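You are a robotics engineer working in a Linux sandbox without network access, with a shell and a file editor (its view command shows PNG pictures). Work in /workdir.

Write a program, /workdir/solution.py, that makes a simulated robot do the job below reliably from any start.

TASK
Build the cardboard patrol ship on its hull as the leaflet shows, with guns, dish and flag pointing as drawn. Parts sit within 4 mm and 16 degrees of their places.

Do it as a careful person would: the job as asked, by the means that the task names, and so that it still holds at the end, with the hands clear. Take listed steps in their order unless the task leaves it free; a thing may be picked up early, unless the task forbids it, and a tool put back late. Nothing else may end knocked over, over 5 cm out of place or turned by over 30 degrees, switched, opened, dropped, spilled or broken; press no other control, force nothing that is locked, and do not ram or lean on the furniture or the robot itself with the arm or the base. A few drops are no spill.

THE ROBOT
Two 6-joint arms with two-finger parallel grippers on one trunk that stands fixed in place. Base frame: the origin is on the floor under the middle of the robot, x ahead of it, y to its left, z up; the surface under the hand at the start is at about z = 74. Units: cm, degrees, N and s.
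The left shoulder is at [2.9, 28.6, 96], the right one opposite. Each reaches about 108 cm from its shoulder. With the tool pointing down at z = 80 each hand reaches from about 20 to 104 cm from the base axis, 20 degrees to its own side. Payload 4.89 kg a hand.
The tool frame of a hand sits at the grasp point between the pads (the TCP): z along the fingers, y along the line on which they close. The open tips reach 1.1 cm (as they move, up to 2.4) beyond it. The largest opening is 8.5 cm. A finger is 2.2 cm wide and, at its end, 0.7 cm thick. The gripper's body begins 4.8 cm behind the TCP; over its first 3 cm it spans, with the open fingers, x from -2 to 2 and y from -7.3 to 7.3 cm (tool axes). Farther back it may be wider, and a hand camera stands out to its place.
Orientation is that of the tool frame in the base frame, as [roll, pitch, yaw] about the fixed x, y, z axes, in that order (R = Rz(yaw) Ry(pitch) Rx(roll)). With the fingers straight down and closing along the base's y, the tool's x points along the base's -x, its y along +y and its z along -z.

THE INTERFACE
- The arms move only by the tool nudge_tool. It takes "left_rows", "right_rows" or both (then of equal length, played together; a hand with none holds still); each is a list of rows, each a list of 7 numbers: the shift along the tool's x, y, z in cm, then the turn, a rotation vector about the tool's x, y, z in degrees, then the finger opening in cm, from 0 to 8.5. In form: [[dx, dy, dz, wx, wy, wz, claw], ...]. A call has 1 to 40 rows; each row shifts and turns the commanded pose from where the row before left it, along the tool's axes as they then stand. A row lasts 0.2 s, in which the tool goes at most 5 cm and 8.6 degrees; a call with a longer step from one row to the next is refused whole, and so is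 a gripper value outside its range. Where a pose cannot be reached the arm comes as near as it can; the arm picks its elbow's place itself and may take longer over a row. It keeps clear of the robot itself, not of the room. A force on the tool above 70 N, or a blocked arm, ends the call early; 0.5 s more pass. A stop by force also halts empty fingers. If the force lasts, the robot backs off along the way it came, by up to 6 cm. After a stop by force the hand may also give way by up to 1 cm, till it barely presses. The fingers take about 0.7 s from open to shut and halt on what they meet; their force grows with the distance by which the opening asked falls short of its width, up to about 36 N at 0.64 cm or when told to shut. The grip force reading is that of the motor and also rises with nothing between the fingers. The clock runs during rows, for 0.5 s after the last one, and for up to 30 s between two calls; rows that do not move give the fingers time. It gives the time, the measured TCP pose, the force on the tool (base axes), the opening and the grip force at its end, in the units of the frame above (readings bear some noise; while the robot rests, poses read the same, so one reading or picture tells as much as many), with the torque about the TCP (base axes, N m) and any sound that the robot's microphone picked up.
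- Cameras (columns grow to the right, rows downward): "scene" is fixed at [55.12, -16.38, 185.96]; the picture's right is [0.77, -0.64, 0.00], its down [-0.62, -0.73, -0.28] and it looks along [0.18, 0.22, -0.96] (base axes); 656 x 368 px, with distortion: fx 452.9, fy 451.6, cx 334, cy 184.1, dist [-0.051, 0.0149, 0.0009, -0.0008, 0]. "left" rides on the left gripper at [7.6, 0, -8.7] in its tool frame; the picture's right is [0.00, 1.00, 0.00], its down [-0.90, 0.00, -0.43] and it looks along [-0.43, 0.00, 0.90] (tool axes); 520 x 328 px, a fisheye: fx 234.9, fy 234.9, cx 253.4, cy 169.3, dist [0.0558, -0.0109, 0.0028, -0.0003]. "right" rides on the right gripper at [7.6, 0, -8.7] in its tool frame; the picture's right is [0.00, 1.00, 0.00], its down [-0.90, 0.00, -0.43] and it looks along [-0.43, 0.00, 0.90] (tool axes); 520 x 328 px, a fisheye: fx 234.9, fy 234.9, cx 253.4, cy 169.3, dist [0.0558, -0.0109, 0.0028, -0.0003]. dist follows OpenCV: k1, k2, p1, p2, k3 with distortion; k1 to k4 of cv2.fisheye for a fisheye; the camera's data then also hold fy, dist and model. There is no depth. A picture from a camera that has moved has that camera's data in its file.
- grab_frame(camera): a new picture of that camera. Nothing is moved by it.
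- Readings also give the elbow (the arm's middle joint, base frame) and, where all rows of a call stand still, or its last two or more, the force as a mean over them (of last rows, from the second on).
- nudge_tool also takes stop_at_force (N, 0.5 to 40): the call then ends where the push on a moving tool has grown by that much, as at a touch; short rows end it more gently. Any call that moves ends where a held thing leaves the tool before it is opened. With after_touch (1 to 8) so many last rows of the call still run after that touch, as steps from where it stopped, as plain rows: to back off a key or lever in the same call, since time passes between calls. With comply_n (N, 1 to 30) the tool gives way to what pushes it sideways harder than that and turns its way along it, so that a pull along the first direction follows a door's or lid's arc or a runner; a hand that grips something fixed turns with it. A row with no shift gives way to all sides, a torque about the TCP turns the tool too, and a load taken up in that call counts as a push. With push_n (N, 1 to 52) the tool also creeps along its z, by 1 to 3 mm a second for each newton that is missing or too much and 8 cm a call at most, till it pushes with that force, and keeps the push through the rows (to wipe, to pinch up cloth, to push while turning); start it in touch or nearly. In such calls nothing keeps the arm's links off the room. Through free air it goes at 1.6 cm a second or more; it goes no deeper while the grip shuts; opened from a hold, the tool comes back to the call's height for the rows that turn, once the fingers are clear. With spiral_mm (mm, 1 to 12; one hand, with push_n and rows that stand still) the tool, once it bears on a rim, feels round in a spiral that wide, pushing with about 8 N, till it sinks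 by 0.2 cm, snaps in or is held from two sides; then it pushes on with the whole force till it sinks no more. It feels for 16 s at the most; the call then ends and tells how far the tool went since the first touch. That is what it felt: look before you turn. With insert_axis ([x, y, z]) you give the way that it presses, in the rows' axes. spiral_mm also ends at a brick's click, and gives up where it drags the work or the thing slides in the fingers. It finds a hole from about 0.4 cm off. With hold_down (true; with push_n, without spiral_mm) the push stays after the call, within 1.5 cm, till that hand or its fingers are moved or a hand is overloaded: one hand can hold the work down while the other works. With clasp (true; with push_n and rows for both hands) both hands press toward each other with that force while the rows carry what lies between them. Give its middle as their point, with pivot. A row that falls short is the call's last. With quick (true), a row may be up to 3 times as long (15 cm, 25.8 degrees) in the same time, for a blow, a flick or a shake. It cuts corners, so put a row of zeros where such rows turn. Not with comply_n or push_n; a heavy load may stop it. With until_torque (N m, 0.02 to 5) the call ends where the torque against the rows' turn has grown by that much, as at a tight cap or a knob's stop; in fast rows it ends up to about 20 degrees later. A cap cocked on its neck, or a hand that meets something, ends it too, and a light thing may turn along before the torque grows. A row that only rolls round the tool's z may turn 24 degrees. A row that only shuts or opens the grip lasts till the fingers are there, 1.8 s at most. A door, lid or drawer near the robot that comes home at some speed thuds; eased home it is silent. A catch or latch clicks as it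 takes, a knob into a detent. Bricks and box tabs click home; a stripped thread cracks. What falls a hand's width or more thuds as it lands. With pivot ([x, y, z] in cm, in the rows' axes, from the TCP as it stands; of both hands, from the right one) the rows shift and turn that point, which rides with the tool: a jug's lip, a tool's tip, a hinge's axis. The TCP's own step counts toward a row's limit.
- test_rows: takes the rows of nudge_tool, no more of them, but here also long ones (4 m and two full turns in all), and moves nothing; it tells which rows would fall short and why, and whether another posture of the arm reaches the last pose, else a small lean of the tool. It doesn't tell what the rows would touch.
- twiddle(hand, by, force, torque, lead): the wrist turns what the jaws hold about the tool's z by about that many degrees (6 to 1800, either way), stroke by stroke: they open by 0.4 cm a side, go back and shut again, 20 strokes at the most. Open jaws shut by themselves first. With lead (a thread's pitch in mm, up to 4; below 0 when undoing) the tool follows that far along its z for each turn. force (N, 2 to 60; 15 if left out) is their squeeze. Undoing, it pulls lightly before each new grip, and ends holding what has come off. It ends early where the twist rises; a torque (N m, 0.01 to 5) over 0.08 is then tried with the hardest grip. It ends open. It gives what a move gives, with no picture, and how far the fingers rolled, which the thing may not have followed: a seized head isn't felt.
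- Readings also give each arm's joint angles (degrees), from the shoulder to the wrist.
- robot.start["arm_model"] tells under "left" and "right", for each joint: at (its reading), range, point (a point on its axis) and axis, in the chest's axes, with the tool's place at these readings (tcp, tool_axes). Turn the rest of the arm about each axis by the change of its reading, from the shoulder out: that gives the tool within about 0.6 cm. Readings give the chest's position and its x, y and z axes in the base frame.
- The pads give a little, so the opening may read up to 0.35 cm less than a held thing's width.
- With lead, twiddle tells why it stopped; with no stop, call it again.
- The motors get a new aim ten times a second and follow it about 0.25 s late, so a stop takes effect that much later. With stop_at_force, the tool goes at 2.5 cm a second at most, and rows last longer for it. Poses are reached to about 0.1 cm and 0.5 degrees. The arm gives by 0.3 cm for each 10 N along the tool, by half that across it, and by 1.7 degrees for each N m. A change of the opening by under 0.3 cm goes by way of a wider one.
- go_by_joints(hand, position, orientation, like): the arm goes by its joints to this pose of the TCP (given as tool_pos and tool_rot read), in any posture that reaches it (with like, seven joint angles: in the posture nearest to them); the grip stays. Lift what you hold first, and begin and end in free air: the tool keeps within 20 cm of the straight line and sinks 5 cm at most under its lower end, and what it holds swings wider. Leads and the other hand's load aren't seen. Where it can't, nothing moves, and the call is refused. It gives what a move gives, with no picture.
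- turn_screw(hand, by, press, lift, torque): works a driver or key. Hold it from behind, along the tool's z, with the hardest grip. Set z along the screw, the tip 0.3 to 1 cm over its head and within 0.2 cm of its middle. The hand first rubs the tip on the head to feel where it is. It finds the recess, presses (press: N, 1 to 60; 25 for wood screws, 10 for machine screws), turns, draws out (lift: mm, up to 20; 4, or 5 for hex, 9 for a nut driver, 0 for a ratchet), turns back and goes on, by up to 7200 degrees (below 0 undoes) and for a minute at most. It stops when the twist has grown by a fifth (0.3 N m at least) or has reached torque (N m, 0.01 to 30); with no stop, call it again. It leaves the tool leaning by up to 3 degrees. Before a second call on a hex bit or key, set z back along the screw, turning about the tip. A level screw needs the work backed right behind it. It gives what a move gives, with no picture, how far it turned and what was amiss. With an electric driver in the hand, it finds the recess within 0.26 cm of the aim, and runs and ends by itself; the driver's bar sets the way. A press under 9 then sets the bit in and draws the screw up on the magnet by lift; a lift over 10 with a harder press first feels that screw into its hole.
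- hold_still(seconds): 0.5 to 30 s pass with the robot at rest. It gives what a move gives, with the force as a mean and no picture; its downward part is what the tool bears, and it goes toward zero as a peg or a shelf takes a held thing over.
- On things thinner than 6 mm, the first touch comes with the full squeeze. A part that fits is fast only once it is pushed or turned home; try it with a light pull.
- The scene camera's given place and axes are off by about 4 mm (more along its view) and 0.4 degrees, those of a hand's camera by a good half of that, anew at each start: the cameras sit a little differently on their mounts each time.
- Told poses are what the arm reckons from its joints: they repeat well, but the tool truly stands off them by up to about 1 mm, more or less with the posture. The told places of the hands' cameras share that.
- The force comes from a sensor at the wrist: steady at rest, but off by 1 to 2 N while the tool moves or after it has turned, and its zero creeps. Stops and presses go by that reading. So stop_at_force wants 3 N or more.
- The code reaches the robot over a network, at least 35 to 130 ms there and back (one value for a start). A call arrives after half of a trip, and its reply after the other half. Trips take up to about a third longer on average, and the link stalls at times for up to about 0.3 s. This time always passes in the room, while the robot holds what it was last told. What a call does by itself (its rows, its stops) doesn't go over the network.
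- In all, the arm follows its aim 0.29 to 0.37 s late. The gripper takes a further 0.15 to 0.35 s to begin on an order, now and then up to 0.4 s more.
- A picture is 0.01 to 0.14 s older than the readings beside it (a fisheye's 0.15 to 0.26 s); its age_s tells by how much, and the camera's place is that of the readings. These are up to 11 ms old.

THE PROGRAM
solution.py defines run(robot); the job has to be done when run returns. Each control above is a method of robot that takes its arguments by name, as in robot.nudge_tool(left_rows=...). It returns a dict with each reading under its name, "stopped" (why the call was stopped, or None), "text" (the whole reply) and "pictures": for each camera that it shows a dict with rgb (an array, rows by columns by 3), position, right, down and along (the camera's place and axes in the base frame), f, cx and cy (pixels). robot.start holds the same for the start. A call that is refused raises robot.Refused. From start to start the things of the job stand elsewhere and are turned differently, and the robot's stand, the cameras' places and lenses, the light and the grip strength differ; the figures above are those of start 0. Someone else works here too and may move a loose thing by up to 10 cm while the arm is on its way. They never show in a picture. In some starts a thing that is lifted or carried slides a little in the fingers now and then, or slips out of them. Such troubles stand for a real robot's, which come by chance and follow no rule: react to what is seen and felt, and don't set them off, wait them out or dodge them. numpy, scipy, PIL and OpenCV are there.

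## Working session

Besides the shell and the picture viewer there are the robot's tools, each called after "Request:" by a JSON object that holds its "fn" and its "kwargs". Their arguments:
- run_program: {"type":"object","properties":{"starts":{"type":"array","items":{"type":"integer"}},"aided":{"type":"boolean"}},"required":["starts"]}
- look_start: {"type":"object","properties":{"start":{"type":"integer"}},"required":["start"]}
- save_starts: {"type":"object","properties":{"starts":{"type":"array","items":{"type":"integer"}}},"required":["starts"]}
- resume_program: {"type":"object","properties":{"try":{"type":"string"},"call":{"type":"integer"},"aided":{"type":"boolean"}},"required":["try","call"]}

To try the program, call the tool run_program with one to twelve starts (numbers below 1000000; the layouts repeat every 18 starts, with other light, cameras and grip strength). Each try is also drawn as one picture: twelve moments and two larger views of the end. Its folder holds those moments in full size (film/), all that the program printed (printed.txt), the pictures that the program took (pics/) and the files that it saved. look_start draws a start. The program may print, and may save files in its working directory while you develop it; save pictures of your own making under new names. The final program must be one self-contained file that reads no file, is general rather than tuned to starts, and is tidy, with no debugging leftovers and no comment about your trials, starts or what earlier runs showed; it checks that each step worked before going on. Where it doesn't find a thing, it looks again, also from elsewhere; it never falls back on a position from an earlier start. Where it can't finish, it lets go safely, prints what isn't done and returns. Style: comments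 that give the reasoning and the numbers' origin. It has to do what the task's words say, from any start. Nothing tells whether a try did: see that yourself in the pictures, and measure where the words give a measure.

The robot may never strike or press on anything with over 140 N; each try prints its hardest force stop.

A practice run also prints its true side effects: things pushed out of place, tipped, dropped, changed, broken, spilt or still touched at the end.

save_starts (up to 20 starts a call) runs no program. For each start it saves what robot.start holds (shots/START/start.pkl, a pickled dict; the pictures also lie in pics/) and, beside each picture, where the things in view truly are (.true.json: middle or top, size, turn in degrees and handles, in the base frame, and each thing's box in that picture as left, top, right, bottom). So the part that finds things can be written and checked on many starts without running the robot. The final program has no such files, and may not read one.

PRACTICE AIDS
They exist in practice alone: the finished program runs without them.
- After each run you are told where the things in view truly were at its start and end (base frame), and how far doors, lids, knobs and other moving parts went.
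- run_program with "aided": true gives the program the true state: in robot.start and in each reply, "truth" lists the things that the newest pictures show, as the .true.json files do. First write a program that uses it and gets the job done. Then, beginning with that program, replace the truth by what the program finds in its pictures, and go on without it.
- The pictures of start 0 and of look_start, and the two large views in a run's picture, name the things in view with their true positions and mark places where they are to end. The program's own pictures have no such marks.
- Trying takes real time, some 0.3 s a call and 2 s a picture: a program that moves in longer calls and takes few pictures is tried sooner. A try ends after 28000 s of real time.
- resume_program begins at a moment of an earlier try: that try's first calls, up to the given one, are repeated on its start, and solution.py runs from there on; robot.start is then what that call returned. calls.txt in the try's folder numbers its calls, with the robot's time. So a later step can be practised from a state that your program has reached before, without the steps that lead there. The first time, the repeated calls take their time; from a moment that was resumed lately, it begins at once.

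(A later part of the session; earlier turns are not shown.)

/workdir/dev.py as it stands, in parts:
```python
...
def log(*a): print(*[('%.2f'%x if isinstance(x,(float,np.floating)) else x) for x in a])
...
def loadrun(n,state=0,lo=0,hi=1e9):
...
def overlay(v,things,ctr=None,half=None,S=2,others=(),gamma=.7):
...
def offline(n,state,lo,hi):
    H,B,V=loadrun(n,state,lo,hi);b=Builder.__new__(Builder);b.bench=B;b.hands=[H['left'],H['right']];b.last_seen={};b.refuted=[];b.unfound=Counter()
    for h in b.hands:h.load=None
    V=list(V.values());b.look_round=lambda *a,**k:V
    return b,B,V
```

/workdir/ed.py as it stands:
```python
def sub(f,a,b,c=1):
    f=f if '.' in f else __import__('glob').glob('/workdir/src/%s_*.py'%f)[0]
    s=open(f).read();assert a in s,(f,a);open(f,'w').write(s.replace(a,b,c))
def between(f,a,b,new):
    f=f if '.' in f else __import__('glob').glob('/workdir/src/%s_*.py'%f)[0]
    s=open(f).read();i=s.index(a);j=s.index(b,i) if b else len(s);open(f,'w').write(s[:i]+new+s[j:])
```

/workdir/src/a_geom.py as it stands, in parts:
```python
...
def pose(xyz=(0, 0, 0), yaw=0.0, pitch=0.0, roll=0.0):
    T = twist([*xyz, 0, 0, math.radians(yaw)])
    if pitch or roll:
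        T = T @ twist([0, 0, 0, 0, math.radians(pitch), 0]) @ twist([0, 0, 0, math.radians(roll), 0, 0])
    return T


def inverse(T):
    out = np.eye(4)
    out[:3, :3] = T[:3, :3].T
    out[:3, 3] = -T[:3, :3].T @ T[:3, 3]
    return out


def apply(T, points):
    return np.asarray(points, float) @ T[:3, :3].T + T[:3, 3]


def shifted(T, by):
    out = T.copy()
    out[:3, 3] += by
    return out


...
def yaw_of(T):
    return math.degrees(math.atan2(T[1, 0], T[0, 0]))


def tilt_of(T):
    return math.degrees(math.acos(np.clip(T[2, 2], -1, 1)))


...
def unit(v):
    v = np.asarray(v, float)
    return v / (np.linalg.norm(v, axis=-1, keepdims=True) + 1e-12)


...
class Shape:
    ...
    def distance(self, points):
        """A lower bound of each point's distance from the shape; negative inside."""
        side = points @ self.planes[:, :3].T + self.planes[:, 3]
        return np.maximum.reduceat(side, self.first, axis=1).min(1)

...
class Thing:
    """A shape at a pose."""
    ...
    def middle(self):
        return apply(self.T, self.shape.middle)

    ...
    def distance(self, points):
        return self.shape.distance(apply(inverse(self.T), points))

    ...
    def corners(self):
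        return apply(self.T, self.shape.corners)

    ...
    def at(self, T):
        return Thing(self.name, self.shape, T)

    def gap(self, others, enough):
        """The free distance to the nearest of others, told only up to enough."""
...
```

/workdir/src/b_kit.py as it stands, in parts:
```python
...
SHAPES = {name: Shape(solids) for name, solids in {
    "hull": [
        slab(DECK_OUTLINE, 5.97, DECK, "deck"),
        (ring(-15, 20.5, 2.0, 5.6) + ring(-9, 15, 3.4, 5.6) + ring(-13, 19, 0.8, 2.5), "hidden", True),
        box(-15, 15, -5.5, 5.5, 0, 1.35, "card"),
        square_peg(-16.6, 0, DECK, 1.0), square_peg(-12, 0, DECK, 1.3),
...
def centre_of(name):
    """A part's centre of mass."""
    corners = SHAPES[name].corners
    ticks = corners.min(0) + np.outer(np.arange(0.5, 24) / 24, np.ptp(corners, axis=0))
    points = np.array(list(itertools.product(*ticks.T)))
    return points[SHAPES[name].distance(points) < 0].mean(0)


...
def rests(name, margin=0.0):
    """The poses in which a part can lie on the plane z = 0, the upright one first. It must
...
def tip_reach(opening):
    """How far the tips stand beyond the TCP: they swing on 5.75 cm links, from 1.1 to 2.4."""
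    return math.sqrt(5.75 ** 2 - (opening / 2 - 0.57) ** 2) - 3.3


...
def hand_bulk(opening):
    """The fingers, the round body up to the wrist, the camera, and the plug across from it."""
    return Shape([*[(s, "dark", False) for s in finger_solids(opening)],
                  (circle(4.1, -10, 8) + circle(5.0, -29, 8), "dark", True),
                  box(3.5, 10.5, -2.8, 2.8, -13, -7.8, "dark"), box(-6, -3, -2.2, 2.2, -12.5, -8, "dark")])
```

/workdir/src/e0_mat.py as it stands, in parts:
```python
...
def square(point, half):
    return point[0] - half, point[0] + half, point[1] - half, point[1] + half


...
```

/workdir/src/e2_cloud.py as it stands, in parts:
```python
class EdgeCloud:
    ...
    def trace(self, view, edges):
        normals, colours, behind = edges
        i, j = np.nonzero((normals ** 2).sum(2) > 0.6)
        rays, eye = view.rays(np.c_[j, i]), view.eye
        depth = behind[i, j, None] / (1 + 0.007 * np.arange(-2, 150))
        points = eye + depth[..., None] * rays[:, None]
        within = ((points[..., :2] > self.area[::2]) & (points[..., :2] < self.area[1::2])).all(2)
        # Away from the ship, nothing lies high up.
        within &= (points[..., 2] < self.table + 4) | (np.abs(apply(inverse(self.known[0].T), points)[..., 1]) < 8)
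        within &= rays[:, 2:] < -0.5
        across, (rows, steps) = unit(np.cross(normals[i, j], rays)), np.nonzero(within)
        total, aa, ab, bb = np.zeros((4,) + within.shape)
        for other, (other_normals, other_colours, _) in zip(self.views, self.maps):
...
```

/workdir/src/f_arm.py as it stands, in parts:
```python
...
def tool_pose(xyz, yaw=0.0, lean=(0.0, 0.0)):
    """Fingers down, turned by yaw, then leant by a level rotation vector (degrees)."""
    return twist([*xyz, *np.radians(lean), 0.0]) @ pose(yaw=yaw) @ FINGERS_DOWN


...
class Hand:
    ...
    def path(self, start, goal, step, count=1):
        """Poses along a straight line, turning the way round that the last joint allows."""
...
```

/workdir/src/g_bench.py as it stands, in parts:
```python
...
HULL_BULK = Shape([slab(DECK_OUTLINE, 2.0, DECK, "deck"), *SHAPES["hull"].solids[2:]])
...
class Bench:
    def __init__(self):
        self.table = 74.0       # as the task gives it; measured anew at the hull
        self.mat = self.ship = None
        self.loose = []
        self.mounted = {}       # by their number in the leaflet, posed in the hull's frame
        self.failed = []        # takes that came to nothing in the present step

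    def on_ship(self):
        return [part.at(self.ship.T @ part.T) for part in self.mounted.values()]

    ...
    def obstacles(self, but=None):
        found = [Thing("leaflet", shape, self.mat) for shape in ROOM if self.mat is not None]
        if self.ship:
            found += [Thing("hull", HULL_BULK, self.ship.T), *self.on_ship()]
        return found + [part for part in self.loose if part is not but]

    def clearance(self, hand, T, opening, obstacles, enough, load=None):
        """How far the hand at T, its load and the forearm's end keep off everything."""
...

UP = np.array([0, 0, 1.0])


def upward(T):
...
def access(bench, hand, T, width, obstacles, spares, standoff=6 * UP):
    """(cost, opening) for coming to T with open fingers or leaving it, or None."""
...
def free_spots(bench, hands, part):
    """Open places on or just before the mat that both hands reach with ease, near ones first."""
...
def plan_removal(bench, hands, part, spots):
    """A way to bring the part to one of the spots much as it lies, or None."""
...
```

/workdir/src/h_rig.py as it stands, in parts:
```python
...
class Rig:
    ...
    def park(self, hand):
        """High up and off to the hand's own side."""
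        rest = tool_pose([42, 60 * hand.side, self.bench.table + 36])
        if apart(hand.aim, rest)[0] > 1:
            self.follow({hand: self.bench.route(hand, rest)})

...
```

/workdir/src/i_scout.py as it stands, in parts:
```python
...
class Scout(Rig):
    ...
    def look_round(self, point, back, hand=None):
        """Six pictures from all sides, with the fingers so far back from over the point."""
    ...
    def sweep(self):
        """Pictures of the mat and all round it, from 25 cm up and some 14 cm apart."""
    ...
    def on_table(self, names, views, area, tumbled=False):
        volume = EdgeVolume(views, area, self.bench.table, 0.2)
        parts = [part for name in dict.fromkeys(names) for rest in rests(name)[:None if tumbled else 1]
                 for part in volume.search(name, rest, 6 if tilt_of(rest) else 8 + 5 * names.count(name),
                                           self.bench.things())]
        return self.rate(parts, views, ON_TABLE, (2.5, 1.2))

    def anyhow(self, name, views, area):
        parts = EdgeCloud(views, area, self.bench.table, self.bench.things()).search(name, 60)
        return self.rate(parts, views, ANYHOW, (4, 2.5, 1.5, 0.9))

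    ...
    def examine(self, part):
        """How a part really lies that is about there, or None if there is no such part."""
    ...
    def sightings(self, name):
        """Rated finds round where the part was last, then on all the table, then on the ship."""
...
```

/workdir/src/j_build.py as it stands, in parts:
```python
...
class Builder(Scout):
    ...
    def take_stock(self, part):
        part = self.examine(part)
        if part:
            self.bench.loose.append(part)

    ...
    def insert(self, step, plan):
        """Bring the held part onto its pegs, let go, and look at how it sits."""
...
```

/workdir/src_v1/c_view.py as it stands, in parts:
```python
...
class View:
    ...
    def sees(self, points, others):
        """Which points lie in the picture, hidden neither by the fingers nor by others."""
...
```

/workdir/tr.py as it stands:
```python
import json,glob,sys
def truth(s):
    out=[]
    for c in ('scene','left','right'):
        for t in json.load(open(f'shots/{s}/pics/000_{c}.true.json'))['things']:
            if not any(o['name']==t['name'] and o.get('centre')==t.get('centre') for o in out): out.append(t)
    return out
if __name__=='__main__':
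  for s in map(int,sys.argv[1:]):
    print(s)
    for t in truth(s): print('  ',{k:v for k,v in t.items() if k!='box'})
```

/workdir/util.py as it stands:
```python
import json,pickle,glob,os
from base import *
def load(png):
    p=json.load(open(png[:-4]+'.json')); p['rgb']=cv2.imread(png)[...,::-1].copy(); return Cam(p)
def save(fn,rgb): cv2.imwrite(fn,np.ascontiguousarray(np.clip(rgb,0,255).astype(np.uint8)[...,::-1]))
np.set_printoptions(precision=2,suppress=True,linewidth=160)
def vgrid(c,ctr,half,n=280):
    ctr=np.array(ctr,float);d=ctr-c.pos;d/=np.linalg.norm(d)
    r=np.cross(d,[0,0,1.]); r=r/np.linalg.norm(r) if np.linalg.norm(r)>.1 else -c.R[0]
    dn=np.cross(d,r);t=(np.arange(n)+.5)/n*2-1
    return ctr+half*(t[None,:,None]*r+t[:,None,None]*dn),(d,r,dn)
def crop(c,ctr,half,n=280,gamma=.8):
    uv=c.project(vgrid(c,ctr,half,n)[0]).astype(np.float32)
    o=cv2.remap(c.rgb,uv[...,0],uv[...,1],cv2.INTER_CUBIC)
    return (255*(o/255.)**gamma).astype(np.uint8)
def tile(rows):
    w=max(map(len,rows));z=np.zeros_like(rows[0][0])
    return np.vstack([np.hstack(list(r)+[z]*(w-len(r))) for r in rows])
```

```bash
cd /workdir && cat src/h_rig.py src/i_scout.py
```

```text
# ---------------------------------------------------------------------------
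# Moving and looking
# ---------------------------------------------------------------------------


class Trouble(Exception):
    """Something is not as it should be."""


class Rig:
    def __init__(self, robot):
        self.robot, self.bench = robot, Bench()
        self.hands = [Hand(name, robot.start) for name in ("left", "right")]
        self.last_seen = {}     # where a part of each name went missing

    def play(self, paths, **options):
        """Lead each hand through its poses. Tells why the robot stopped early, if it did."""
        count = max(map(len, paths.values()))
        origins = {hand: hand.tool[:3, 3] for hand in self.hands}
        for first in range(0, count, 40):
            batch = {hand: (path + path[-1:] * count)[first:min(first + 40, count)]
                     for hand, path in paths.items()}
            rows = {hand.name + "_rows": hand.rows(path) for hand, path in batch.items()}
            try:
                reply = self.robot.nudge_tool(**rows, **options)
            except self.robot.Refused as refusal:
                raise Trouble(f"a move was refused: {refusal}") from refusal
            for hand in self.hands:
                hand.read(reply)
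            for hand, path in batch.items():
                # Rows go on from the last aim, but from the tool itself after a stop.
                hand.aim = hand.tool if reply["stopped"] else path[-1]
                log("   mv", hand.name[0], len(path), hand.tool[:3, 3], "e", hand.tool[:3, 3] - path[-1][:3, 3], apart(hand.tool, path[-1])[1], "F", hand.force, "M", hand.moment, "w", hand.opening, reply["stopped"] or "")  #DEV
            for hand in self.hands:
                # Holding fingers stand SQUEEZE wider than they are asked to.
                if hand.load and hand.opening < hand.asked + SQUEEZE / 3:
                    # The arm stops late, so the part lies some 10 cm back along its way.
                    back = (origins[hand] - hand.tool[:3, 3]) * [1, 1, 0]
                    self.last_seen[hand.load.name] = hand.tool[:3, 3] + unit(back) * min(10, np.hypot(*back[:2]))
                    hand.load = None
                    raise Trouble("it has slipped out of the fingers")
            if reply["stopped"]:
                return reply["stopped"]
        return None

    def follow(self, paths, **options):
        """A move through free air, with two rows of rest so that a picture can follow."""
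        stopped = self.play({hand: path + path[-1:] * 2 for hand, path in paths.items()}, **options)
        for hand in paths:
            # Tools end 0.05 cm and 0.3 degrees off at random, so the record of the aim takes
            # over only a share of a small miss. A large one means that the record was wrong.
            miss = untwist(inverse(hand.aim) @ hand.tool)
            shift, turn = apart(hand.aim, hand.tool)
            hand.aim = hand.aim @ twist(miss * np.repeat([1 if shift > 0.2 else 0.4,
                                                          1 if turn > 0.9 else 0.2], 3))
            stopped = stopped or ("out of reach" if shift > 1.2 else None)
        if stopped:
            raise Trouble(f"a move ended early: {stopped}")

    def park(self, hand):
        """High up and off to the hand's own side."""
        rest = tool_pose([42, 60 * hand.side, self.bench.table + 36])
        if apart(hand.aim, rest)[0] > 1:
            self.follow({hand: self.bench.route(hand, rest)})

    def travel(self, hand, goal, opening=None):
        """Go there over everything that stands in between, with the other arm out of the way."""
        self.park(self.hands[hand is self.hands[0]])
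        if opening is not None:
            roomy = self.bench.raised(hand, hand.aim, np.linspace(hand.opening, opening, 5), 0.5)
            if roomy is not hand.aim:
                self.glide(hand, roomy, 3.0)
            hand.asked = opening
        self.follow({hand: self.bench.route(hand, goal)})

    def glide(self, hand, goal, step=1.0, **options):
        self.follow({hand: hand.path(hand.aim, goal, step)}, **options)

    def fingers(self, hand, opening):
        hand.asked = float(np.clip(opening, 0, WIDE))
        self.play({hand: [hand.aim] * 3})

    def look(self, hand):
        return View(self.robot.grab_frame(camera=hand.name)["pictures"][hand.name], hand)


# ---------------------------------------------------------------------------
# Finding things
# ---------------------------------------------------------------------------


class Scout(Rig):
    def __init__(self, robot):
        super().__init__(robot)
        self.refuted = []       # finds that a closer look did not bear out

    def look_from(self, goals):
        """Both hands go to their goals, side by side, and take a picture each."""
        bench = self.bench
        self.follow({hand: bench.route(hand, bench.raised(hand, goal, [hand.opening], 2.0))
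                     for hand, goal in zip(self.hands, goals)})
        return [self.look(hand) for hand in self.hands]

    def look_round(self, point, back, hand=None):
        """Six pictures from all sides, with the fingers so far back from over the point."""
        bench, hand = self.bench, hand or self.hands[bool(point[1] < 0)]
        point = np.r_[max(point[0], 36), point[1:]]         # no nearer to the trunk
        opening = hand.asked if hand.load else WIDE
        heading, views = hand.posture(tool_pose(point))[0], []
        for roll in np.linspace(-150, 150, 6) * (1 if hand.posture(hand.aim)[2] < 0 else -1):
            goal = hand.leant_in(tool_pose(point, heading + roll) @ pose([back, 0, 0]))
            self.travel(hand, bench.raised(hand, goal, [WIDE, hand.opening], 2.0), opening)
            views.append(self.look(hand))
        return views

    def find_mat(self):
        views, bench = [], self.bench
        for x in (62, 45, 78):
            for y in (-11, 11):
                views += self.look_from([tool_pose([x, y + 25 * hand.side, bench.table + 40])
                                         for hand in self.hands])
            bench.mat = find_mat(views, bench.table)
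            if bench.mat is not None:
                return views
        raise Trouble("the cutting mat is not to be seen")

    def sweep(self):
        """Pictures of the mat and all round it, from 25 cm up and some 14 cm apart."""
        views = []
        for row, x in enumerate((-35, -22.5, -10, 2.5, 15)):
            for y in (38, 22, 6) if row % 2 else (10, 26, 42):
                places = [apply(self.bench.mat, [x, y - 24 + 24 * hand.side, 16]) for hand in self.hands]
                views += self.look_from([hand.leant_in(tool_pose(np.maximum(place, [36, -np.inf, 0])))
                                         for hand, place in zip(self.hands, places)])
        return views

    def area(self, margin):
        x, y = self.bench.mat[:2, 3]
        return x - 33 - margin, x + 18 + margin, y - 37 - margin, y + 37 + margin

    def find_ship(self, views):
        bench = self.bench
        found = EdgeVolume(views, self.area(28), bench.table, 0.5).search("hull", np.eye(4), 3, [])
        for hull in found:
            hull.shape = (bench.ship or hull).shape
            fit([(hull, best_views(hull.middle, views, [], 8))], leeway=(1, 1, 1, 0.1, 0.1, 5),
                widths=(5, 3, 2))
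        return max(found, key=lambda hull: support(hull, best_views(hull.middle, views, [], 8)))

    def balance(self, views):
        """Each camera's colour cast, from the mat's blue."""
        points = apply(self.bench.mat, plane_grid(-16, 16, -33, 33, 0, 1.0).reshape(-1, 3))
        for hand in self.hands:
            tints = [tint(view.sample(view.project(points)))[view.sees(points, [self.bench.ship])]
                     for view in views if view.hand is hand]
            hand.cast = np.median(np.vstack(tints), 0) - MAT_TINT

    def follow_ship(self, views):
        """The hull stands loose, and each arm has it up to 0.1 cm elsewhere."""
        bench, ship = self.bench, self.bench.ship
        was = ship.T = pose(ship.T[:3, 3], yaw_of(ship.T))
        fit([(ship, views)], bench.loose, (1, 1, 0.1, 0.02, 0.02, 5), (5, 3, 1.5, 0.9))
        log("  ship", diff(was, ship.T), ship.T[:3, 3], support(ship, views, bench.loose))  #DEV
        if support(ship, views, bench.loose) < 0.4:
            ship.T, hand = was, views[-1].hand
            views = self.look_round([*was[:2, 3], ship.corners[:, 2].max() + 14], 4, hand)
            ship.T = self.find_ship(views).T
            fit([(ship, views)], bench.loose, (1, 1, 1, 0.1, 0.1, 5))
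            raise Trouble("the hull is not where it was")

    def calibrate(self, hand, views):
        """A camera sits some 2 mm and 0.2 degrees off its told place. Pictures from a hand
        that has turned agree with each other only once that is corrected."""
        bench, turned = self.bench, []
        above = bench.ship.T[:3, 3] + [0, 0, DECK + 7]
        for yaw in (-110, 0, 110):
            self.travel(hand, tool_pose(above, hand.posture(tool_pose(above))[0] + yaw))
            turned.append(self.look(hand))
        things = [thing.at(pose([*thing.T[:2, 3], bench.table], yaw_of(thing.T)))
                  for thing in bench.things() if np.linalg.norm(thing.middle - above) < 30]
        views = [view for view in views if view.hand is hand]
        fit([(thing, best_views(thing.middle, views, [], 4) + turned) for thing in things], things,
            (1, 1, 0.1, 0.1, 0.1, 5), (5, 3, 2, 1.2, 0.9), calibrate=[hand])
        log("cal", hand.name, hand.mount_error * [1, 1, 1, 57, 57, 57], things[0].T[:3, 3], support(things[0], turned))  #DEV
        if min(support(things[0], [view]) for view in turned) < 0.45:
            raise Trouble("the pictures of the hull do not agree")

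    def rate(self, parts, views, leeway, widths):
        """(score, part) for the parts, each fitted to the nearest views of one hand; best first."""
        bench, rated = self.bench, []
        for part in parts:
            near = best_views(part.middle, views, [bench.ship], 8)
            near = [view for view in near if view.hand is near[0].hand][:4]
            fit([(part, near)], bench.things(), leeway, widths)
            doubt = sum(0.1 for old in self.refuted if old.name == part.name
                        and np.linalg.norm(old.middle - part.middle) < 1)
            score = likeness(part, near, bench.things()) - doubt
            rated.append((score - 0.5 * bench.oddness(part) if score > 0.3 else score, part))
        return sorted(rated, key=lambda pair: -pair[0])

    def on_table(self, names, views, area, tumbled=False):
        volume = EdgeVolume(views, area, self.bench.table, 0.2)
        parts = [part for name in dict.fromkeys(names) for rest in rests(name)[:None if tumbled else 1]
                 for part in volume.search(name, rest, 6 if tilt_of(rest) else 8 + 5 * names.count(name),
                                           self.bench.things())]
        return self.rate(parts, views, ON_TABLE, (2.5, 1.2))

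    def anyhow(self, name, views, area):
        parts = EdgeCloud(views, area, self.bench.table, self.bench.things()).search(name, 60)
        return self.rate(parts, views, ANYHOW, (4, 2.5, 1.5, 0.9))

    def survey(self):
        bench = self.bench = Bench()
        high = self.find_mat()
        views = self.sweep()
        bench.ship = self.find_ship(high + views)
        if abs(bench.ship.T[2, 3] - bench.table) > 0.5:     # more than the cameras can be off
            bench.table = bench.mat[2, 3] = bench.ship.T[2, 3]
        bench.ship.T[2, 3] = bench.table
        fit([(bench.ship, views)], leeway=(1, 1, 0.01, 0.1, 0.1, 5), widths=(5, 3, 2, 1.2),
            calibrate=self.hands)
        self.balance(views)
        names = [step.name for step in LEAFLET]
        for score, part in self.on_table(names, views, self.area(15)):
            if score > 0.45 and part.name in names and part.gap(bench.loose, 0.1) > 0:
                names.remove(part.name)
                bench.loose.append(part)
                log("found", part.name, round(score, 2), part.middle, round(yaw_of(part.T)))  #DEV
        for hand in self.hands:
            self.calibrate(hand, views)

    def examine(self, part):
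        """How a part really lies that is about there, or None if there is no such part."""
        bench, point = self.bench, part.middle
        views = self.look_round([*point[:2], part.corners[:, 2].max() + 4], 2)
        self.review(views, point)
        area = square(point, 2 * part.shape.radius + 2)
        rated = self.rate([part], views, ANYHOW, (4, 2.5, 1.5, 0.9)) + self.anyhow(part.name, views, area)
        rated += self.on_table([part.name], views, area, tumbled=True)
        tries = [part for _, part in sorted(rated, key=lambda pair: -pair[0])[:8]]
        tries += lookalikes(tries[0])
        for attempt in tries:
            fit([(attempt, views)], bench.things(), ANYHOW, (3, 2, 1.2, 0.9))
        scores = [evidence(attempt, views, bench.things()) * math.exp(-3 * bench.oddness(attempt))
                  for attempt in tries]
        best = tries[np.argmax(scores)]
        if best.name == "tube bundle":
            rolled = [other for other in lookalikes(best) if other.T[:3, 1] @ best.T[:3, 1] > 0.9]
            best = min(rolled, key=lambda other: tilt_of(other.T))
        # Small parts show their tilt only to some 5 degrees; lying flat is the likelier.
        flat = best.at(pose(best.middle) @ tipping(best.T[:3, :3] @ nearest_rest(best)[2, :3])
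                       @ pose(-best.middle) @ best.T)
        fit([(flat, views)], bench.things(), (1, 1, 1, 0.01, 0.01, 15))
        log("EXAM", best.name, best.middle, best.T[2, :3], "like", likeness(best, views, bench.things()), "flat", likeness(flat, views, bench.things()), "odd", bench.oddness(best), "ev", max(scores), next(((scores[k].round(), tries[k].T[2, :3].round(1)) for k in np.argsort(scores)[::-1] if misplacement(tries[k], best.T)[1] > 20), None))  #DEV
        if support(flat, views, bench.things()) > support(best, views, bench.things()) - 0.03:
            best = flat
        best.examined = True
        if likeness(best, views, bench.things()) - 0.5 * bench.oddness(best) > 0.5:
            return best
        self.refuted.append(part)
        return None

    def review(self, views, point):
        """Bring what is known round the point up to date: things get moved and knocked."""
        bench = self.bench
        if bench.ship.distance([point])[0] < 10:
            self.follow_ship(views)
        for part in [part for part in bench.loose if np.linalg.norm((part.middle - point)[:2]) < 18]:
            near = best_views(part.middle, views, [bench.ship], 4)
            if len(near) > 2:
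                fit([(part, near)], bench.things(), (0.3, 0.3, 0.1, 0.1, 0.1, 5))
                if support(part, near, bench.things()) < 0.35:
                    log("GONE", part.name)  #DEV
                    self.forget(part)

    def forget(self, part):
        """Strike a part from what is known, so that it is looked for anew."""
        self.bench.loose.remove(part)
        self.last_seen[part.name] = part.middle

    def sightings(self, name):
        """Rated finds round where the part was last, then on all the table, then on the ship."""
        bench = self.bench
        points = [self.last_seen.pop(name)] if name in self.last_seen else []
        for point in points + [None] + [apply(bench.ship.T, [x, 0, 0]) for x in (-11, 11)]:
            if point is None:
                for hand in self.hands:
                    self.park(hand)
                yield self.on_table([name], self.sweep(), self.area(20), tumbled=True)
            else:
                views, area = self.look_round([*point[:2], bench.table + 13], 4), square(point, 22)
                self.review(views, np.r_[point[:2], bench.table])
                yield sorted(self.on_table([name], views, area, tumbled=True)
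                             + self.anyhow(name, views, area), key=lambda pair: -pair[0])

    def seek(self, name):
        """Look for a part until a close look bears a find out."""
        for rated in self.sightings(name):
            log("SEEK", name, *["%.2f %s %d;" % (s, p.middle.round(1), tilt_of(p.T)) for s, p in rated[:3]])  #DEV
            for _ in range(3):
                if rated and rated[0][0] > 0.4:
                    place = rated[0][1].middle
                    part = self.examine(rated[0][1])
                    if part:
                        self.bench.loose.append(part)
                        return
                    rated = [pair for pair in rated[1:] if np.linalg.norm(pair[1].middle - place) > 2]
```

```bash
cd /workdir && cat src/j_build.py; cat dev.py; cat lg.py; cat t1.py
```

```text
# ---------------------------------------------------------------------------
# Building
# ---------------------------------------------------------------------------


class Builder(Scout):
    def __init__(self, robot):
        super().__init__(robot)
        self.unfound = Counter()        # vain searches, by the part's name

    def overhead(self, hand, T, opening):
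        """A pose beside T from which the camera looks straight down past it."""
        aside = (T - T @ hand.mount)[:3, 3] * [1, 1, 0]
        for share in (1.0, 0.6, 0.3):
            P = shifted(T, share * aside)
            if hand.reaches(P) and self.bench.raised(hand, P, [opening], 1.2) is P:
                return P
        return hand.drawn_in(shifted(T, 2 * UP))

    def pick(self, part, take):
        """Come down on the part in three stages, looking at it after each, and grip it."""
        bench, hand, grip, views = self.bench, take.hand, take.grip, []
        aslant = take.standoff[:2].any()
        hover = take.standoff if aslant else (part.height + 1) * UP

        def tool_at(shift):
            return shifted(part.T @ grip.T, shift)

        def confirm(least):
            view = self.look(hand)
            if Edges(part, view, bench.things()).share > 0.3:
                views.append(view)
                was = part.T  #DEV
                refit(part, views, bench.things(), (1, 1, 0.1 if views[1:] else 0.01, 0.1, 0.1, 15))
                log("  see", diff(was, part.T), likeness(part, views[-1:], bench.things()), support(part, views[-1:], bench.things()), part.T[2, 3])  #DEV
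                if likeness(part, [view], bench.things()) < least:
                    raise Trouble("it is not where it was")

        self.travel(hand, self.overhead(hand, tool_at(take.standoff + 1.5 * UP), take.opening), take.opening)
        retreat = None
        try:
            # The nearer the hand, the deeper the part lies in its shade.
            confirm(0.3 if part.examined else 0.5)
            self.travel(hand, tool_at(hover))
            confirm(0.25 if part.examined else 0.35)
            if not part.examined and self.may_be_reversed(part, views):
                raise Trouble("it may point the other way")
            retreat = hand.aim
            self.glide(hand, tool_at(0), 0.5, stop_at_force=8)
            confirm(0.2)
            self.fingers(hand, 0 if grip.rough else grip.width - SQUEEZE)
            if hand.opening < 0.6 if grip.rough else abs(hand.opening - grip.width) > 0.35:
                self.fingers(hand, take.opening)
                raise Trouble("the fingers did not shut on it")
        except Trouble:
            self.forget(part)
            if retreat is not None:
                self.glide(hand, retreat)
            raise
        # The pads turn the part square to them and bring it to their middle.
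        tips = pose([0, 0, tip_reach(grip.width)])
        off = untwist(inverse(hand.tool @ tips) @ tool_at(0) @ tips) * [1, 0, 1, 0, 1, 0]
        hand.load = part.at(tips @ twist(off) @ inverse(grip.held @ tips))
        log("  shut", diff(inverse(hand.tool) @ part.T, hand.load.T), "dw", hand.opening - grip.width)  #DEV
        bench.loose.remove(part)
        if aslant:
            self.glide(hand, retreat)

    def may_be_reversed(self, part, views):
        """From afar, some parts look much the same either way round."""
        if PERIOD[part.name] < 360:
            return False
        middle = pose(part.shape.middle)
        other = part.at(part.T @ middle @ pose(yaw=180) @ inverse(middle))
        others = [thing for thing in self.bench.things() if thing is not part]
        fit([(other, views)], others)
        log("  flip", support(part, views, others) - support(other, views, others))  #DEV
        return support(other, views, others) > support(part, views, others) - 0.02

    def look_with_load(self, hand):
        """A picture past the held part, in which it is also checked that the part has not slid."""
        view, axes = self.look(hand), hand.tool[:3, :3]
        held = hand.load.at(hand.tool @ hand.load.T)

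        def fitted(sinkings, leeway):
            tries = [held.at(shifted(held.T, -sunk * UP)) for sunk in sinkings]
            for attempt in tries:
                fit([(attempt, [view])], (), leeway, (3, 2, 1.2, 0.9), axes)
            return max(((support(attempt, [view]), attempt) for attempt in tries), key=lambda pair: pair[0])

        # It may sit as it did, have sunk, or have twisted. A freer fit always does a little
        # better, so it is believed only where it does so clearly.
        fits = [fitted([0], (0.005, 0.1, 0.005, 0.1, 0.1, 0.1)),
                fitted([0, 0.5, 1], (0.005, 0.1, 0.5, 0.1, 0.1, 0.1)),
                fitted([0, 0.5, 1], (0.5, 0.1, 0.5, 0.1, 15, 0.1))]
        case = np.argmax([score - 0.1 * k for k, (score, _) in enumerate(fits)])
        score, seen = fits[case]
        log("  load", case, *[x for s, p in fits for x in (s, ((p.middle - held.middle) @ axes), apart(p.T, held.T)[1])])  #DEV
        if score > 0.25:
            hand.load.T = inverse(hand.tool) @ seen.T
        if score < 0.25 or case == 2:
            raise Trouble("it has slid in the fingers")
        view.covers.append(seen)
        return view

    def lay(self, plan):
        """Set the held part down on the table, and see how it has come to lie."""
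        bench, hand = self.bench, plan.take.hand
        down = plan.goal @ inverse(hand.load.T)
        tips = apply(down, hand_bulk(round(hand.opening + 0.5, 1)).corners)[:, 2].min()
        down = shifted(down, max(0, bench.table + 0.1 - tips) * UP)
        self.travel(hand, shifted(down, 3 * UP))
        self.play({hand: hand.path(hand.aim, down, 0.15)}, stop_at_force=4)
        log("  LAID", (hand.tool - down)[:3, 3], hand.force)  #DEV
        part = self.let_go(hand, plan.opening).at(plan.goal)
        self.take_stock(part)

    def let_go(self, hand, opening):
        part, hand.load = hand.load.at(hand.tool @ hand.load.T), None
        self.last_seen[part.name] = part.middle
        self.fingers(hand, max(opening, hand.opening + 0.5))
        self.glide(hand, shifted(hand.aim, (part.height + 1.5) * UP))
        return part

    def take_stock(self, part):
        part = self.examine(part)
        if part:
            self.bench.loose.append(part)

    def empty_hands(self):
        """Set down what a hand still holds after some trouble."""
        for hand in self.hands:
            if hand.load:
                self.fingers(hand, hand.asked)      # by now they have shut, if it has gone
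                held = hand.load.at(hand.tool @ hand.load.T)
                take = Take(0, hand, Grip(0, inverse(hand.load.T), inverse(hand.load.T), hand.opening, True), None, None)
                spots = free_spots(self.bench, self.hands, held)
                for rest in sorted(rests(held.name), key=lambda rest: -rest[2, :3] @ held.T[2, :3]):
                    plan = plan_setting_down(self.bench, held, take, spots, rest)
                    if plan:
                        self.lay(plan)
                        break
                else:
                    raise Trouble("there is no place to set it down")

    def parent(self, step):
        return next((part for part in self.bench.on_ship() if part.name == step.parent), self.bench.ship)

    def sight_seat(self, hand, step, views):
        views.append(self.look_with_load(hand))
        self.follow_ship(views)
        parent = self.parent(step)
        if parent is not self.bench.ship and views[1:]:
            # Parts have some play on their pegs, and it adds up toward the masthead.
            was = parent.T  #DEV
            fit([(parent, views)], [self.bench.ship], (0.05, 0.05, 0.05, 0.02, 0.02, 1), (1.5, 0.9))
            log("  parent", diff(was, parent.T), support(parent, views, [self.bench.ship]))  #DEV
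        return parent.T @ step.seat

    def probe(self, hand, T, depth):
        """Lower the part just past the taper of its peg, toward the tool pose T.

        The arm gives, so a miss presses with 10 N at most. Gives None if the part went
        on freely, else the way to which it wants to go (zero: nothing tells).
        """
        above, below = (shifted(T, (depth + z) * UP) for z in (0.25, -0.4))
        for _ in range(2):
            self.glide(hand, above, 0.5)
            if np.linalg.norm((hand.tool - above)[:2, 3]) < 0.08:
                break
        force, moment = hand.force, hand.moment
        self.play({hand: hand.path(hand.aim, below, 0.15) + [below] * 2})
        force, moment = hand.force - force, hand.moment - moment
        log("  PROBE", (hand.tool - below)[:3, 3], "F", force, "M", moment)  #DEV
        if force[2] < 2.5:
            return None
        if hand.load.name == "tube bundle":
            # Its flat ends meet the slot's rim squarely; the torque tells which end does.
            lever = np.cross(force, moment) / (force @ force) * [1, 1, 0]
            if np.linalg.norm(lever) > 1.2:
                along = (T @ hand.load.T)[:3, 1]
                return -along * np.sign(along @ lever)
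        on_taper = hand.tool[2, 3] - below[2, 3] < 0.34 and np.hypot(*force[:2]) > 0.25 * force[2]
        return unit(force * [1, 1, 0]) * on_taper

    def insert(self, step, plan):
        """Bring the held part onto its pegs, let go, and look at how it sits."""
        bench, hand, views = self.bench, plan.take.hand, []
        seat = self.parent(step).T @ step.seat
        turn = pose(yaw=yaw_of(inverse(seat) @ plan.goal))

        def tool_at(height):
            return shifted(seat @ turn @ inverse(hand.load.T), height * UP)

        self.travel(hand, self.overhead(hand, tool_at(6), hand.opening))
        seat = self.sight_seat(hand, step, views)
        self.travel(hand, tool_at(step.depth + 1))
        # A peg's taper leads in from 0.18 cm off, so the tries are 0.2 cm apart.
        for x, y in ((0, 0), (0, 0), (0.2, 0), (-0.2, 0), (0, 0.2), (0, -0.2)):
            seat = self.sight_seat(hand, step, views)
            T = shifted(tool_at(0), apply(pose(yaw=yaw_and_lean(hand.aim)[0]), [x, y, 0]))
            for _ in range(4):
                way = self.probe(hand, T, step.depth)
                if way is None or not way.any():
                    break
                T = shifted(T, 0.08 * way)
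            if way is None:
                break
            self.glide(hand, tool_at(step.depth + 1))
            views = []
        else:
            raise Trouble("it does not go on")
        self.play({hand: hand.path(hand.aim, shifted(T, 0.05 * UP), 0.2)}, stop_at_force=6)
        log("  DOWN", (hand.tool - T)[:3, 3], hand.force)  #DEV
        home = hand.tool[2, 3] - T[2, 3] < 0.25
        part = self.let_go(hand, plan.opening).at(seat)
        views = [self.look(hand)]
        fit([(part, views)], bench.things(), (0.1, 0.1, 0.1, 1, 1, 5))
        log("  SEATED", diff(seat, part.T), support(part, views, bench.things()))  #DEV
        if home and apart(part.T, seat)[0] < 0.22 and support(part, views, bench.things()) > 0.45:
            bench.loose.append(part.at(seat))
        else:
            self.take_stock(part)

    def accept(self, number):
        """Count the step as done if a part has been seen to sit in its place."""
        bench, step = self.bench, LEAFLET[number]
        seat = self.parent(step).T @ step.seat
        for part in [part for part in bench.loose if part.name == step.name]:
            shift, turn = misplacement(part, seat)
            if shift < 0.3 and turn < 10:       # the task allows 0.4 cm and 16 degrees
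                bench.loose.remove(part)
                bench.mounted[number] = part.at(inverse(bench.ship.T) @ seat)
                bench.rebuild_ship()
                return True
        return False

    def find_missing(self, wanted):
        """Parts whose place is unknown are looked for at once, lest the hand meet them."""
        bench = self.bench
        for name in dict.fromkeys([wanted, *PINCHES]):
            due = sum(step.name == name for k, step in enumerate(LEAFLET) if k not in bench.mounted)
            known = sum(part.name == name for part in bench.loose)
            if known < due and self.unfound[name] < (3 if name == wanted and not known else 1):
                self.seek(name)
                self.unfound[name] += sum(part.name == name for part in bench.loose) <= known

    def advance(self, step):
        """Mount the part, or else make one move that brings that nearer."""
        bench, seat = self.bench, self.parent(step).T @ step.seat
        parts = [part for part in bench.loose if part.name == step.name]
        if not parts:
            raise Trouble("it is nowhere to be seen")
        part = min(parts, key=lambda p: np.linalg.norm(p.middle - seat[:3, 3]))
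        direct = plan_mounting(bench, self.hands, part, seat)
        plan = direct or plan_relay(bench, self.hands, part, seat)
        if not plan:
            part, plan = self.make_room(part)
        log("STEP", part.name, "direct" if direct else "RELAY", plan.take.hand.name, "lean", 180 - tilt_of(part.T @ plan.take.grip.T), "w", plan.take.grip.width, *([] if direct else ["%d>%d" % (tilt_of(part.T), tilt_of(plan.goal)), "rough" * bool(plan.take.grip.rough), "aslant" * bool(plan.take.standoff[:2].any())]), "cost", plan.cost)  #DEV
        try:
            self.pick(part, plan.take)
            if direct:
                self.insert(step, plan)
            else:
                self.lay(plan)
        except Trouble:
            bench.failed.append(plan.take)
            raise

    def make_room(self, part):
        """The nearest neighbour of a hemmed-in part, and a plan to take that away."""
        bench = self.bench
        neighbours = [other for other in bench.loose if other is not part and part.gap([other], 8) < 8]
        for other in sorted(neighbours, key=lambda other: part.gap([other], 8)):
            spots = [spot for spot in free_spots(bench, self.hands, other) if part.distance([spot])[0] > 14]
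            plan = plan_removal(bench, self.hands, other, spots)
            if plan:
                return other, plan
        self.forget(part)
        self.unfound[part.name] += 1
        raise Trouble("no hand can get at it")

    def mount(self, number):
        """A part that falls on its back takes four rounds; there is room for three such falls."""
        step, self.bench.failed = LEAFLET[number], []
        for _ in range(14):
            try:
                self.empty_hands()
                self.find_missing(step.name)
                if self.accept(number):
                    return
                self.advance(step)
                if self.accept(number):
                    return
            except Trouble as trouble:
                print(f"{step.name}: {trouble}")
                log("TROUBLE", trouble)  #DEV
        raise Trouble(f"the {step.name} could not be mounted")


def run(robot):
    builder = Builder(robot)
    builder.survey()
    for number in range(len(LEAFLET)):
        if number not in builder.bench.mounted:
            builder.mount(number)
    for hand in builder.hands:
        builder.park(hand)
import json,pickle,glob,os,sys,time
os.environ.setdefault('OPENBLAS_NUM_THREADS','1')
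for _f in sorted(glob.glob('/workdir/src/*.py')): exec(compile(open(_f).read(),_f,'exec'))
from util import save,tile
from tr import truth
def loadpic(png):
    p=json.load(open(png[:-4]+'.json')); p['rgb']=cv2.imread(png)[...,::-1].copy(); return p
def survey(s):
    st,log=pickle.load(open(sorted(glob.glob(f'/workdir/runs/*_start{s}/survey.pkl'))[-1],'rb'))
    H={n:Hand(n,st) for n in('left','right')};V=[]
    for k,p,rep in log: H[k].read(rep);V.append(View(p,H[k]))
    return H,V
def log(*a): print(*[('%.2f'%x if isinstance(x,(float,np.floating)) else x) for x in a])
def diff(A,B):
    d=untwist(inverse(A)@B);return '[%.2f %.2f %.2f|%.1f %.1f %.1f]'%(*d[:3],*np.degrees(d[3:]))
def rundir(n):
    n=str(n);return glob.glob('/workdir/runs/%03d_start%s'%(int(n.split('_')[0]),n.split('_')[1] if '_' in n else '*'))[0]
def loadrun(n,state=0,lo=0,hi=1e9):
    d=rundir(n);S=pickle.load(open(f'{d}/state_{state}.pkl','rb'));t=lambda p:p and Thing(p[0],SHAPES[p[0]],p[1])
    H={}
    for h in S['hands']:
        x=Hand.__new__(Hand);x.__dict__.update(h);H[x.name]=x
    B=Bench();B.table=S['table'];B.mat=S['mat'];B.ship=t(('hull',S['ship']));B.loose=[t(p) for p in S['loose']];B.mounted=dict(zip(S.get('keys',range(20)),map(t,S['mounted'])));B.rebuild_ship()
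    V={};f=open(d+'/views.pkl','rb')
    while True:
        try:r=pickle.load(f)
        except EOFError:break
        h=H[r['hand']];h.tool,h.opening,ld=r['tools'][h.name]
        if not lo<=r['call']<=hi: continue
        v=View({**r['pic'],'rgb':cv2.imdecode(r['pic']['rgb'],1)},h);v.tool=h.tool;v.opening=h.opening;v.load=t(ld);v.tools=r['tools'];V[r['call']]=v
    return H,B,V
def overlay(v,things,ctr=None,half=None,S=2,others=(),gamma=.7):
    im=255*(np.clip(v.rgb,0,255)/255)**gamma;o=np.zeros(2)
    if ctr is not None:
        o=np.rint(v.project(np.array(ctr,float))-half);im=cv2.warpAffine(im,np.array([[1,0,-o[0]],[0,1,-o[1]]]),(2*half,2*half))
    im=cv2.resize(im,None,fx=S,fy=S,interpolation=cv2.INTER_CUBIC)
    for th in things:
        e=Edges(th,v,others)
        for u in (v.project(apply(th.T,e.points))-o+.5)*S:
            if 0<=u[0]<im.shape[1] and 0<=u[1]<im.shape[0]: im[int(u[1]):int(u[1])+1+(S>3),int(u[0]):int(u[0])+1+(S>3)]=(255,0,0)
    return im
def offline(n,state,lo,hi):
    H,B,V=loadrun(n,state,lo,hi);b=Builder.__new__(Builder);b.bench=B;b.hands=[H['left'],H['right']];b.last_seen={};b.refuted=[];b.unfound=Counter()
    for h in b.hands:h.load=None
    V=list(V.values());b.look_round=lambda *a,**k:V
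    return b,B,V
import sys,re,glob
from itertools import groupby
def rundir(n):
    return glob.glob('/workdir/runs/%03d_start%s'%(int(n.split('_')[0]),n.split('_')[1] if '_' in n else '*'))
def show(o):
  plain=re.fullmatch(r'\d+ [a-z ]+ (lean \S+ )?w \S+( [sL]\.[5-9]\d)+ P ok0\.(0\d|1[0-5])/\.[5-9]\d',o)
  if o and (len(sys.argv)>2 or not plain):print(o)
for d in sorted(rundir(sys.argv[1])):
  print('==',d);o=''
  for l in open(d+'/printed.txt'):
    w=l.split()
    if 'CHECKPOINT' in l:last=l.strip()
    if len(w)<2 or w[1] in('mv','found','cal','extra','shut','DOWN','CHECKPOINT') or not w[0].isdigit() and ':' in l and 'Error' not in l or w[0]=='mat':continue
    n=re.findall(r'-?\d+\.\d*',l)
    if w[1]=='STEP':show(o);o='%s %s'%(w[0],re.sub(r'(direct |lean 0.00 |swing 0 |eft|ight| cost.*)','',' '.join(w[2:])))
    elif w[1]=='see':o+=' s'+n[6][1:]
    elif w[1]=='load':o+=' L'+n[0][1:] if w[2]=='0' else ' L%s[%s]'%(w[2],' '.join(n[:1]+n[5:]))
    elif w[1]=='flip':o+=' f'+n[0] if float(n[0])<.06 else ''
    elif w[1]=='LAID':o+=' laid'+n[2]
    elif w[1]=='ship':o+=' h'+n[-1][1:] if float(n[-1])<.55 else ''
    elif w[1]=='parent':o+=' p(%s,%s,%s)'%tuple(n[:3]) if max(abs(float(x)) for x in n[:3])>.06 else ''
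    elif w[1]=='PROBE':o+=' P' if float(n[5])<2.5 else ' P[%s F%s,%s,%s]'%tuple(n[2:6])
    elif w[1]=='SEATED':o+=' ok%.2f/%s'%(sum(float(x)**2 for x in n[:3])**.5,n[-1][1:])
    else:o+=' | '+re.sub(r'np.float64|array|TROUBLE |[(),]','',' '.join(w[1:]))[:150]
  show(o);print('  end',last)
from dev import *
b,B,V=offline('14_3',12,474,485)
B.loose=[p for p in B.loose if p.name not in('small gun',)]
p=b.examine(Thing('small gun',SHAPES['small gun'],pose([66.8,-17.2,74])));B.loose.append(p)
print(apply(inverse(B.ship.T),p.T[:3,3]),yaw_of(inverse(B.ship.T)@p.T))
save('tmp/a.png',tile([[overlay(v,[p,B.ship],p.middle,70,2,B.things()) for v in V[k:k+3]] for k in(0,3)]))
G=rough_grips(p);print(len(G));T=best_takes(B,b.hands,p,G,12);print(len(T))
pickle.dump(p.T,open('tmp/p.pkl','wb'))
```

```bash
cd /workdir && cp -r src src_v2 && cat > tmp/e1.py <<'EOF'
import sys;sys.path.insert(0,'/workdir')
from ed import *
sub('e2',"depth = behind[i, j, None] / (1 + 0.007 * np.arange(-2, 150))","depth = behind[i, j, None] * np.exp(-0.006 * np.arange(-2, 185))")
sub('g',"""        self.failed = []        # takes that came to nothing in the present step
""","""        self.failed = []        # takes that came to nothing in the present step
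        self.stray = False      # whether a lost part may be lying on the ship
""")
sub('g',"""            found += [Thing("hull", HULL_BULK, self.ship.T), *self.on_ship()]
""","""            found += [thing.at(shifted(thing.T, [0, 0, z])) for z in ((0, 2.5, 5) if self.stray else (0,))
                      for thing in (Thing("hull", HULL_BULK, self.ship.T), *self.on_ship())]
""")
open('/workdir/src/g_bench.py','a').write('''

def plan_raking(bench, hands, part):
    """For a part too close by the ship to be gripped: a way to set the fingertips behind it
    and draw it 6 cm into the open, or None."""
    obstacles, options = bench.obstacles(but=part), []
    centre, floor = apply(part.T, centre_of(part.name)), part.corners[:, 2].min()
    turns = yaw_of(bench.ship.T) + np.arange(0, 360, 30)
    for turn in turns:
        stroke = apply(pose(yaw=turn), [6, 0, 0])
        room = [part.at(shifted(part.T, share * stroke + 0.2 * UP)).gap(obstacles, 4)
                for share in (0.1, 0.25, 0.5, 0.75, 1)]
        if min(room) > -0.15:
            options += [((lean / 30) ** 2 - room[-1], stroke, tool_pose(centre, yaw) @ pose(pitch=lean))
                        for yaw in turns for lean in range(-60, 61, 15)]
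    body = hand_bulk(RAKE)
    for _, stroke, T in sorted(options, key=lambda option: option[0]):
        T = T @ pose([0, 0, -tip_reach(RAKE)])
        T = shifted(T, (floor + 0.25 - apply(T, body.corners)[:, 2].min()) * UP)
        behind = (shifted(T, -back * unit(stroke)) for back in np.arange(1, part.shape.radius + 3, 0.3))
        T = next((T for T in behind if Thing("hand", body, T).gap([part], 0.3) >= 0.3), None)
        for hand in sorted(hands, key=lambda hand: -hand.side * centre[1]) if T is not None else ():
            for standoff in (6 * UP, -6 * T[:3, 2]):
                if (access(bench, hand, T, 0, obstacles + [part], [RAKE], standoff)
                        and access(bench, hand, shifted(T, stroke), 0, obstacles, [RAKE])
                        and all(bench.clearance(hand, shifted(T, share * stroke), RAKE, obstacles, 0.15) >= 0.15
                                for share in np.arange(0.1, 1, 0.15))):
                    return hand, T, standoff, stroke
''')
sub('g',"UP = np.array([0, 0, 1.0])\n","UP = np.array([0, 0, 1.0])\nRAKE = 0.8          # an opening that no part fits into\n")
between('i',"    def sightings(self, name):",None,'''    def sightings(self, name):
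        """Rated finds: round where the part was last, on all the table, on the ship, under it."""
        bench, ship = self.bench, self.bench.ship
        low, high = 13, ship.height + 9

        def around(point, height):
            point, area = np.r_[point[:2], bench.table], square(point, 22)
            views = self.look_round(point + height * UP, 4)
            self.review(views, point)
            return self.on_table([name], views, area, tumbled=True) + self.anyhow(name, views, area)

        if name in self.last_seen:
            last = self.last_seen.pop(name)
            yield around(last, low)
            if ship.distance([last])[0] < 10:
                yield around(last, high)
        for hand in self.hands:
            self.park(hand)
        yield self.on_table([name], self.sweep(), self.area(20), tumbled=True)
        for x, y in ((-11, 0), (11, 0), (14, 12), (-14, 12), (-14, -12), (14, -12)):
            yield around(apply(ship.T, [x, y, 0]), low if y else high)

    def seek(self, name):
        """Look for a part until a close look bears a find out. Tells whether one did."""
        for rated in self.sightings(name):
            rated.sort(key=lambda pair: -pair[0])
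            log("SEEK", name, *["%.2f %s %d;" % (s, p.middle.round(1), tilt_of(p.T)) for s, p in rated[:3]])  #DEV
            for _ in range(3):
                if rated and rated[0][0] > 0.4:
                    place = rated[0][1].middle
                    if self.take_stock(rated[0][1]):
                        return True
                    rated = [pair for pair in rated[1:] if np.linalg.norm(pair[1].middle - place) > 2]
        return False
''')
sub('i','''    def review(self, views, point):''','''    def take_stock(self, part):
        """Add a part that is about there to what is known. Tells whether it is there."""
        part = self.examine(part)
        if part:
            self.bench.loose.append(part)
        return bool(part)

    def review(self, views, point):''')
sub('j','''    def take_stock(self, part):
        part = self.examine(part)
        if part:
            self.bench.loose.append(part)

''','')
EOF
python tmp/e1.py; cat > t1.py <<'EOF'
from dev import *
b,B,V=offline('14_3',12,474,485)
B.loose=[p for p in B.loose if p.name not in('small gun',)]
p=Thing('small gun',SHAPES['small gun'],pickle.load(open('tmp/p.pkl','rb')));B.loose.append(p)
t=time.time();r=plan_raking(B,b.hands,p);print(time.time()-t)
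h,T,so,st=r;S=inverse(B.ship.T);print(h.name,(S@T).round(2),S[:3,:3]@so,S[:3,:3]@st)
rng=np.random.default_rng(1)
B.loose=[]
for k in range(30):
    name=rng.choice(['small gun','anchor locker','radome','red flag','mast platform','tube bundle','main gun'])
    while True:
        x,y=rng.uniform(-21,21),rng.uniform(-7,7);R=rests(name,8);R=R[rng.integers(len(R))]
        p=Thing(name,SHAPES[name],B.ship.T@pose([x,y,1.35 if abs(x)<15 and abs(y)<5.5 else 0],rng.uniform(0,360))@R)
        if p.at(shifted(p.T,[0,0,.05])).gap([Thing('h',SHAPES['hull'],B.ship.T)],1)>0:break
    B.loose=[p];t=time.time();pl=plan_removal(B,b.hands,p,free_spots(B,b.hands,p));t1=time.time()
    r=None if pl else plan_raking(B,b.hands,p)
    print(name,'%.1f %.1f'%(x,y),'grip' if pl else 'rake %d'%(180-tilt_of(r[1])) if r else 'NONE','%.0f %.0f'%(t1-t,time.time()-t1),flush=True)
EOF
timeout 570 python t1.py
```

```text
5.603564977645874Traceback (most recent call last):
  File "/workdir/t1.py", line 6, in <module>
    h,T,so,st=r;S=inverse(B.ship.T);print(h.name,(S@T).round(2),S[:3,:3]@so,S[:3,:3]@st)
    ^^^^^^^^^
TypeError: cannot unpack non-iterable NoneType object
```

```bash
cd /workdir && cat > t3.py <<'EOF'
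from dev import *
H,B,V=loadrun('14_3',12)
S=inverse(B.ship.T)
L=[(k,apply(S,v.eye)) for k,v in V.items() if v.sees(apply(B.ship.T,[[19,0,3],[0,0,3],[-19,0,3]]),[]).any()]
L.sort(key=lambda t:t[1][2]/max(abs(t[1][1]),abs(t[1][0])-20,.1))
for k,e in L[:14]:print(k,e.round(0),V[k].sees(apply(B.ship.T,[[19,0,3],[0,0,3],[-19,0,3]]),[]))
save('tmp/a.png',tile([[overlay(V[k],[],S=1.3) for k,e in L[j:j+2]] for j in(0,2)]))
EOF
python t3.py
```

```text
697 [ 9. 26.  6.] [ True  True False]
382 [  7. -19.   7.] [False  True False]
695 [ 9. 26. 14.] [ True False False]
672 [-16.   8.   5.] [ True False False]
380 [  7. -19.  12.] [False  True False]
693 [ 6. 21. 14.] [ True False  True]
615 [-33. -17.  12.] [False False  True]
272 [ -3. -16.  12.] [False  True False]
904 [-22. -32.  25.] [ True False False]
395 [-14. -19.  14.] [False False  True]
764 [ 10. -31.  25.] [ True False False]
836 [ 10. -31.  25.] [ True False False]
901 [ -6. -32.  25.] [False False  True]
829 [ -6. -32.  25.] [False False  True]
```

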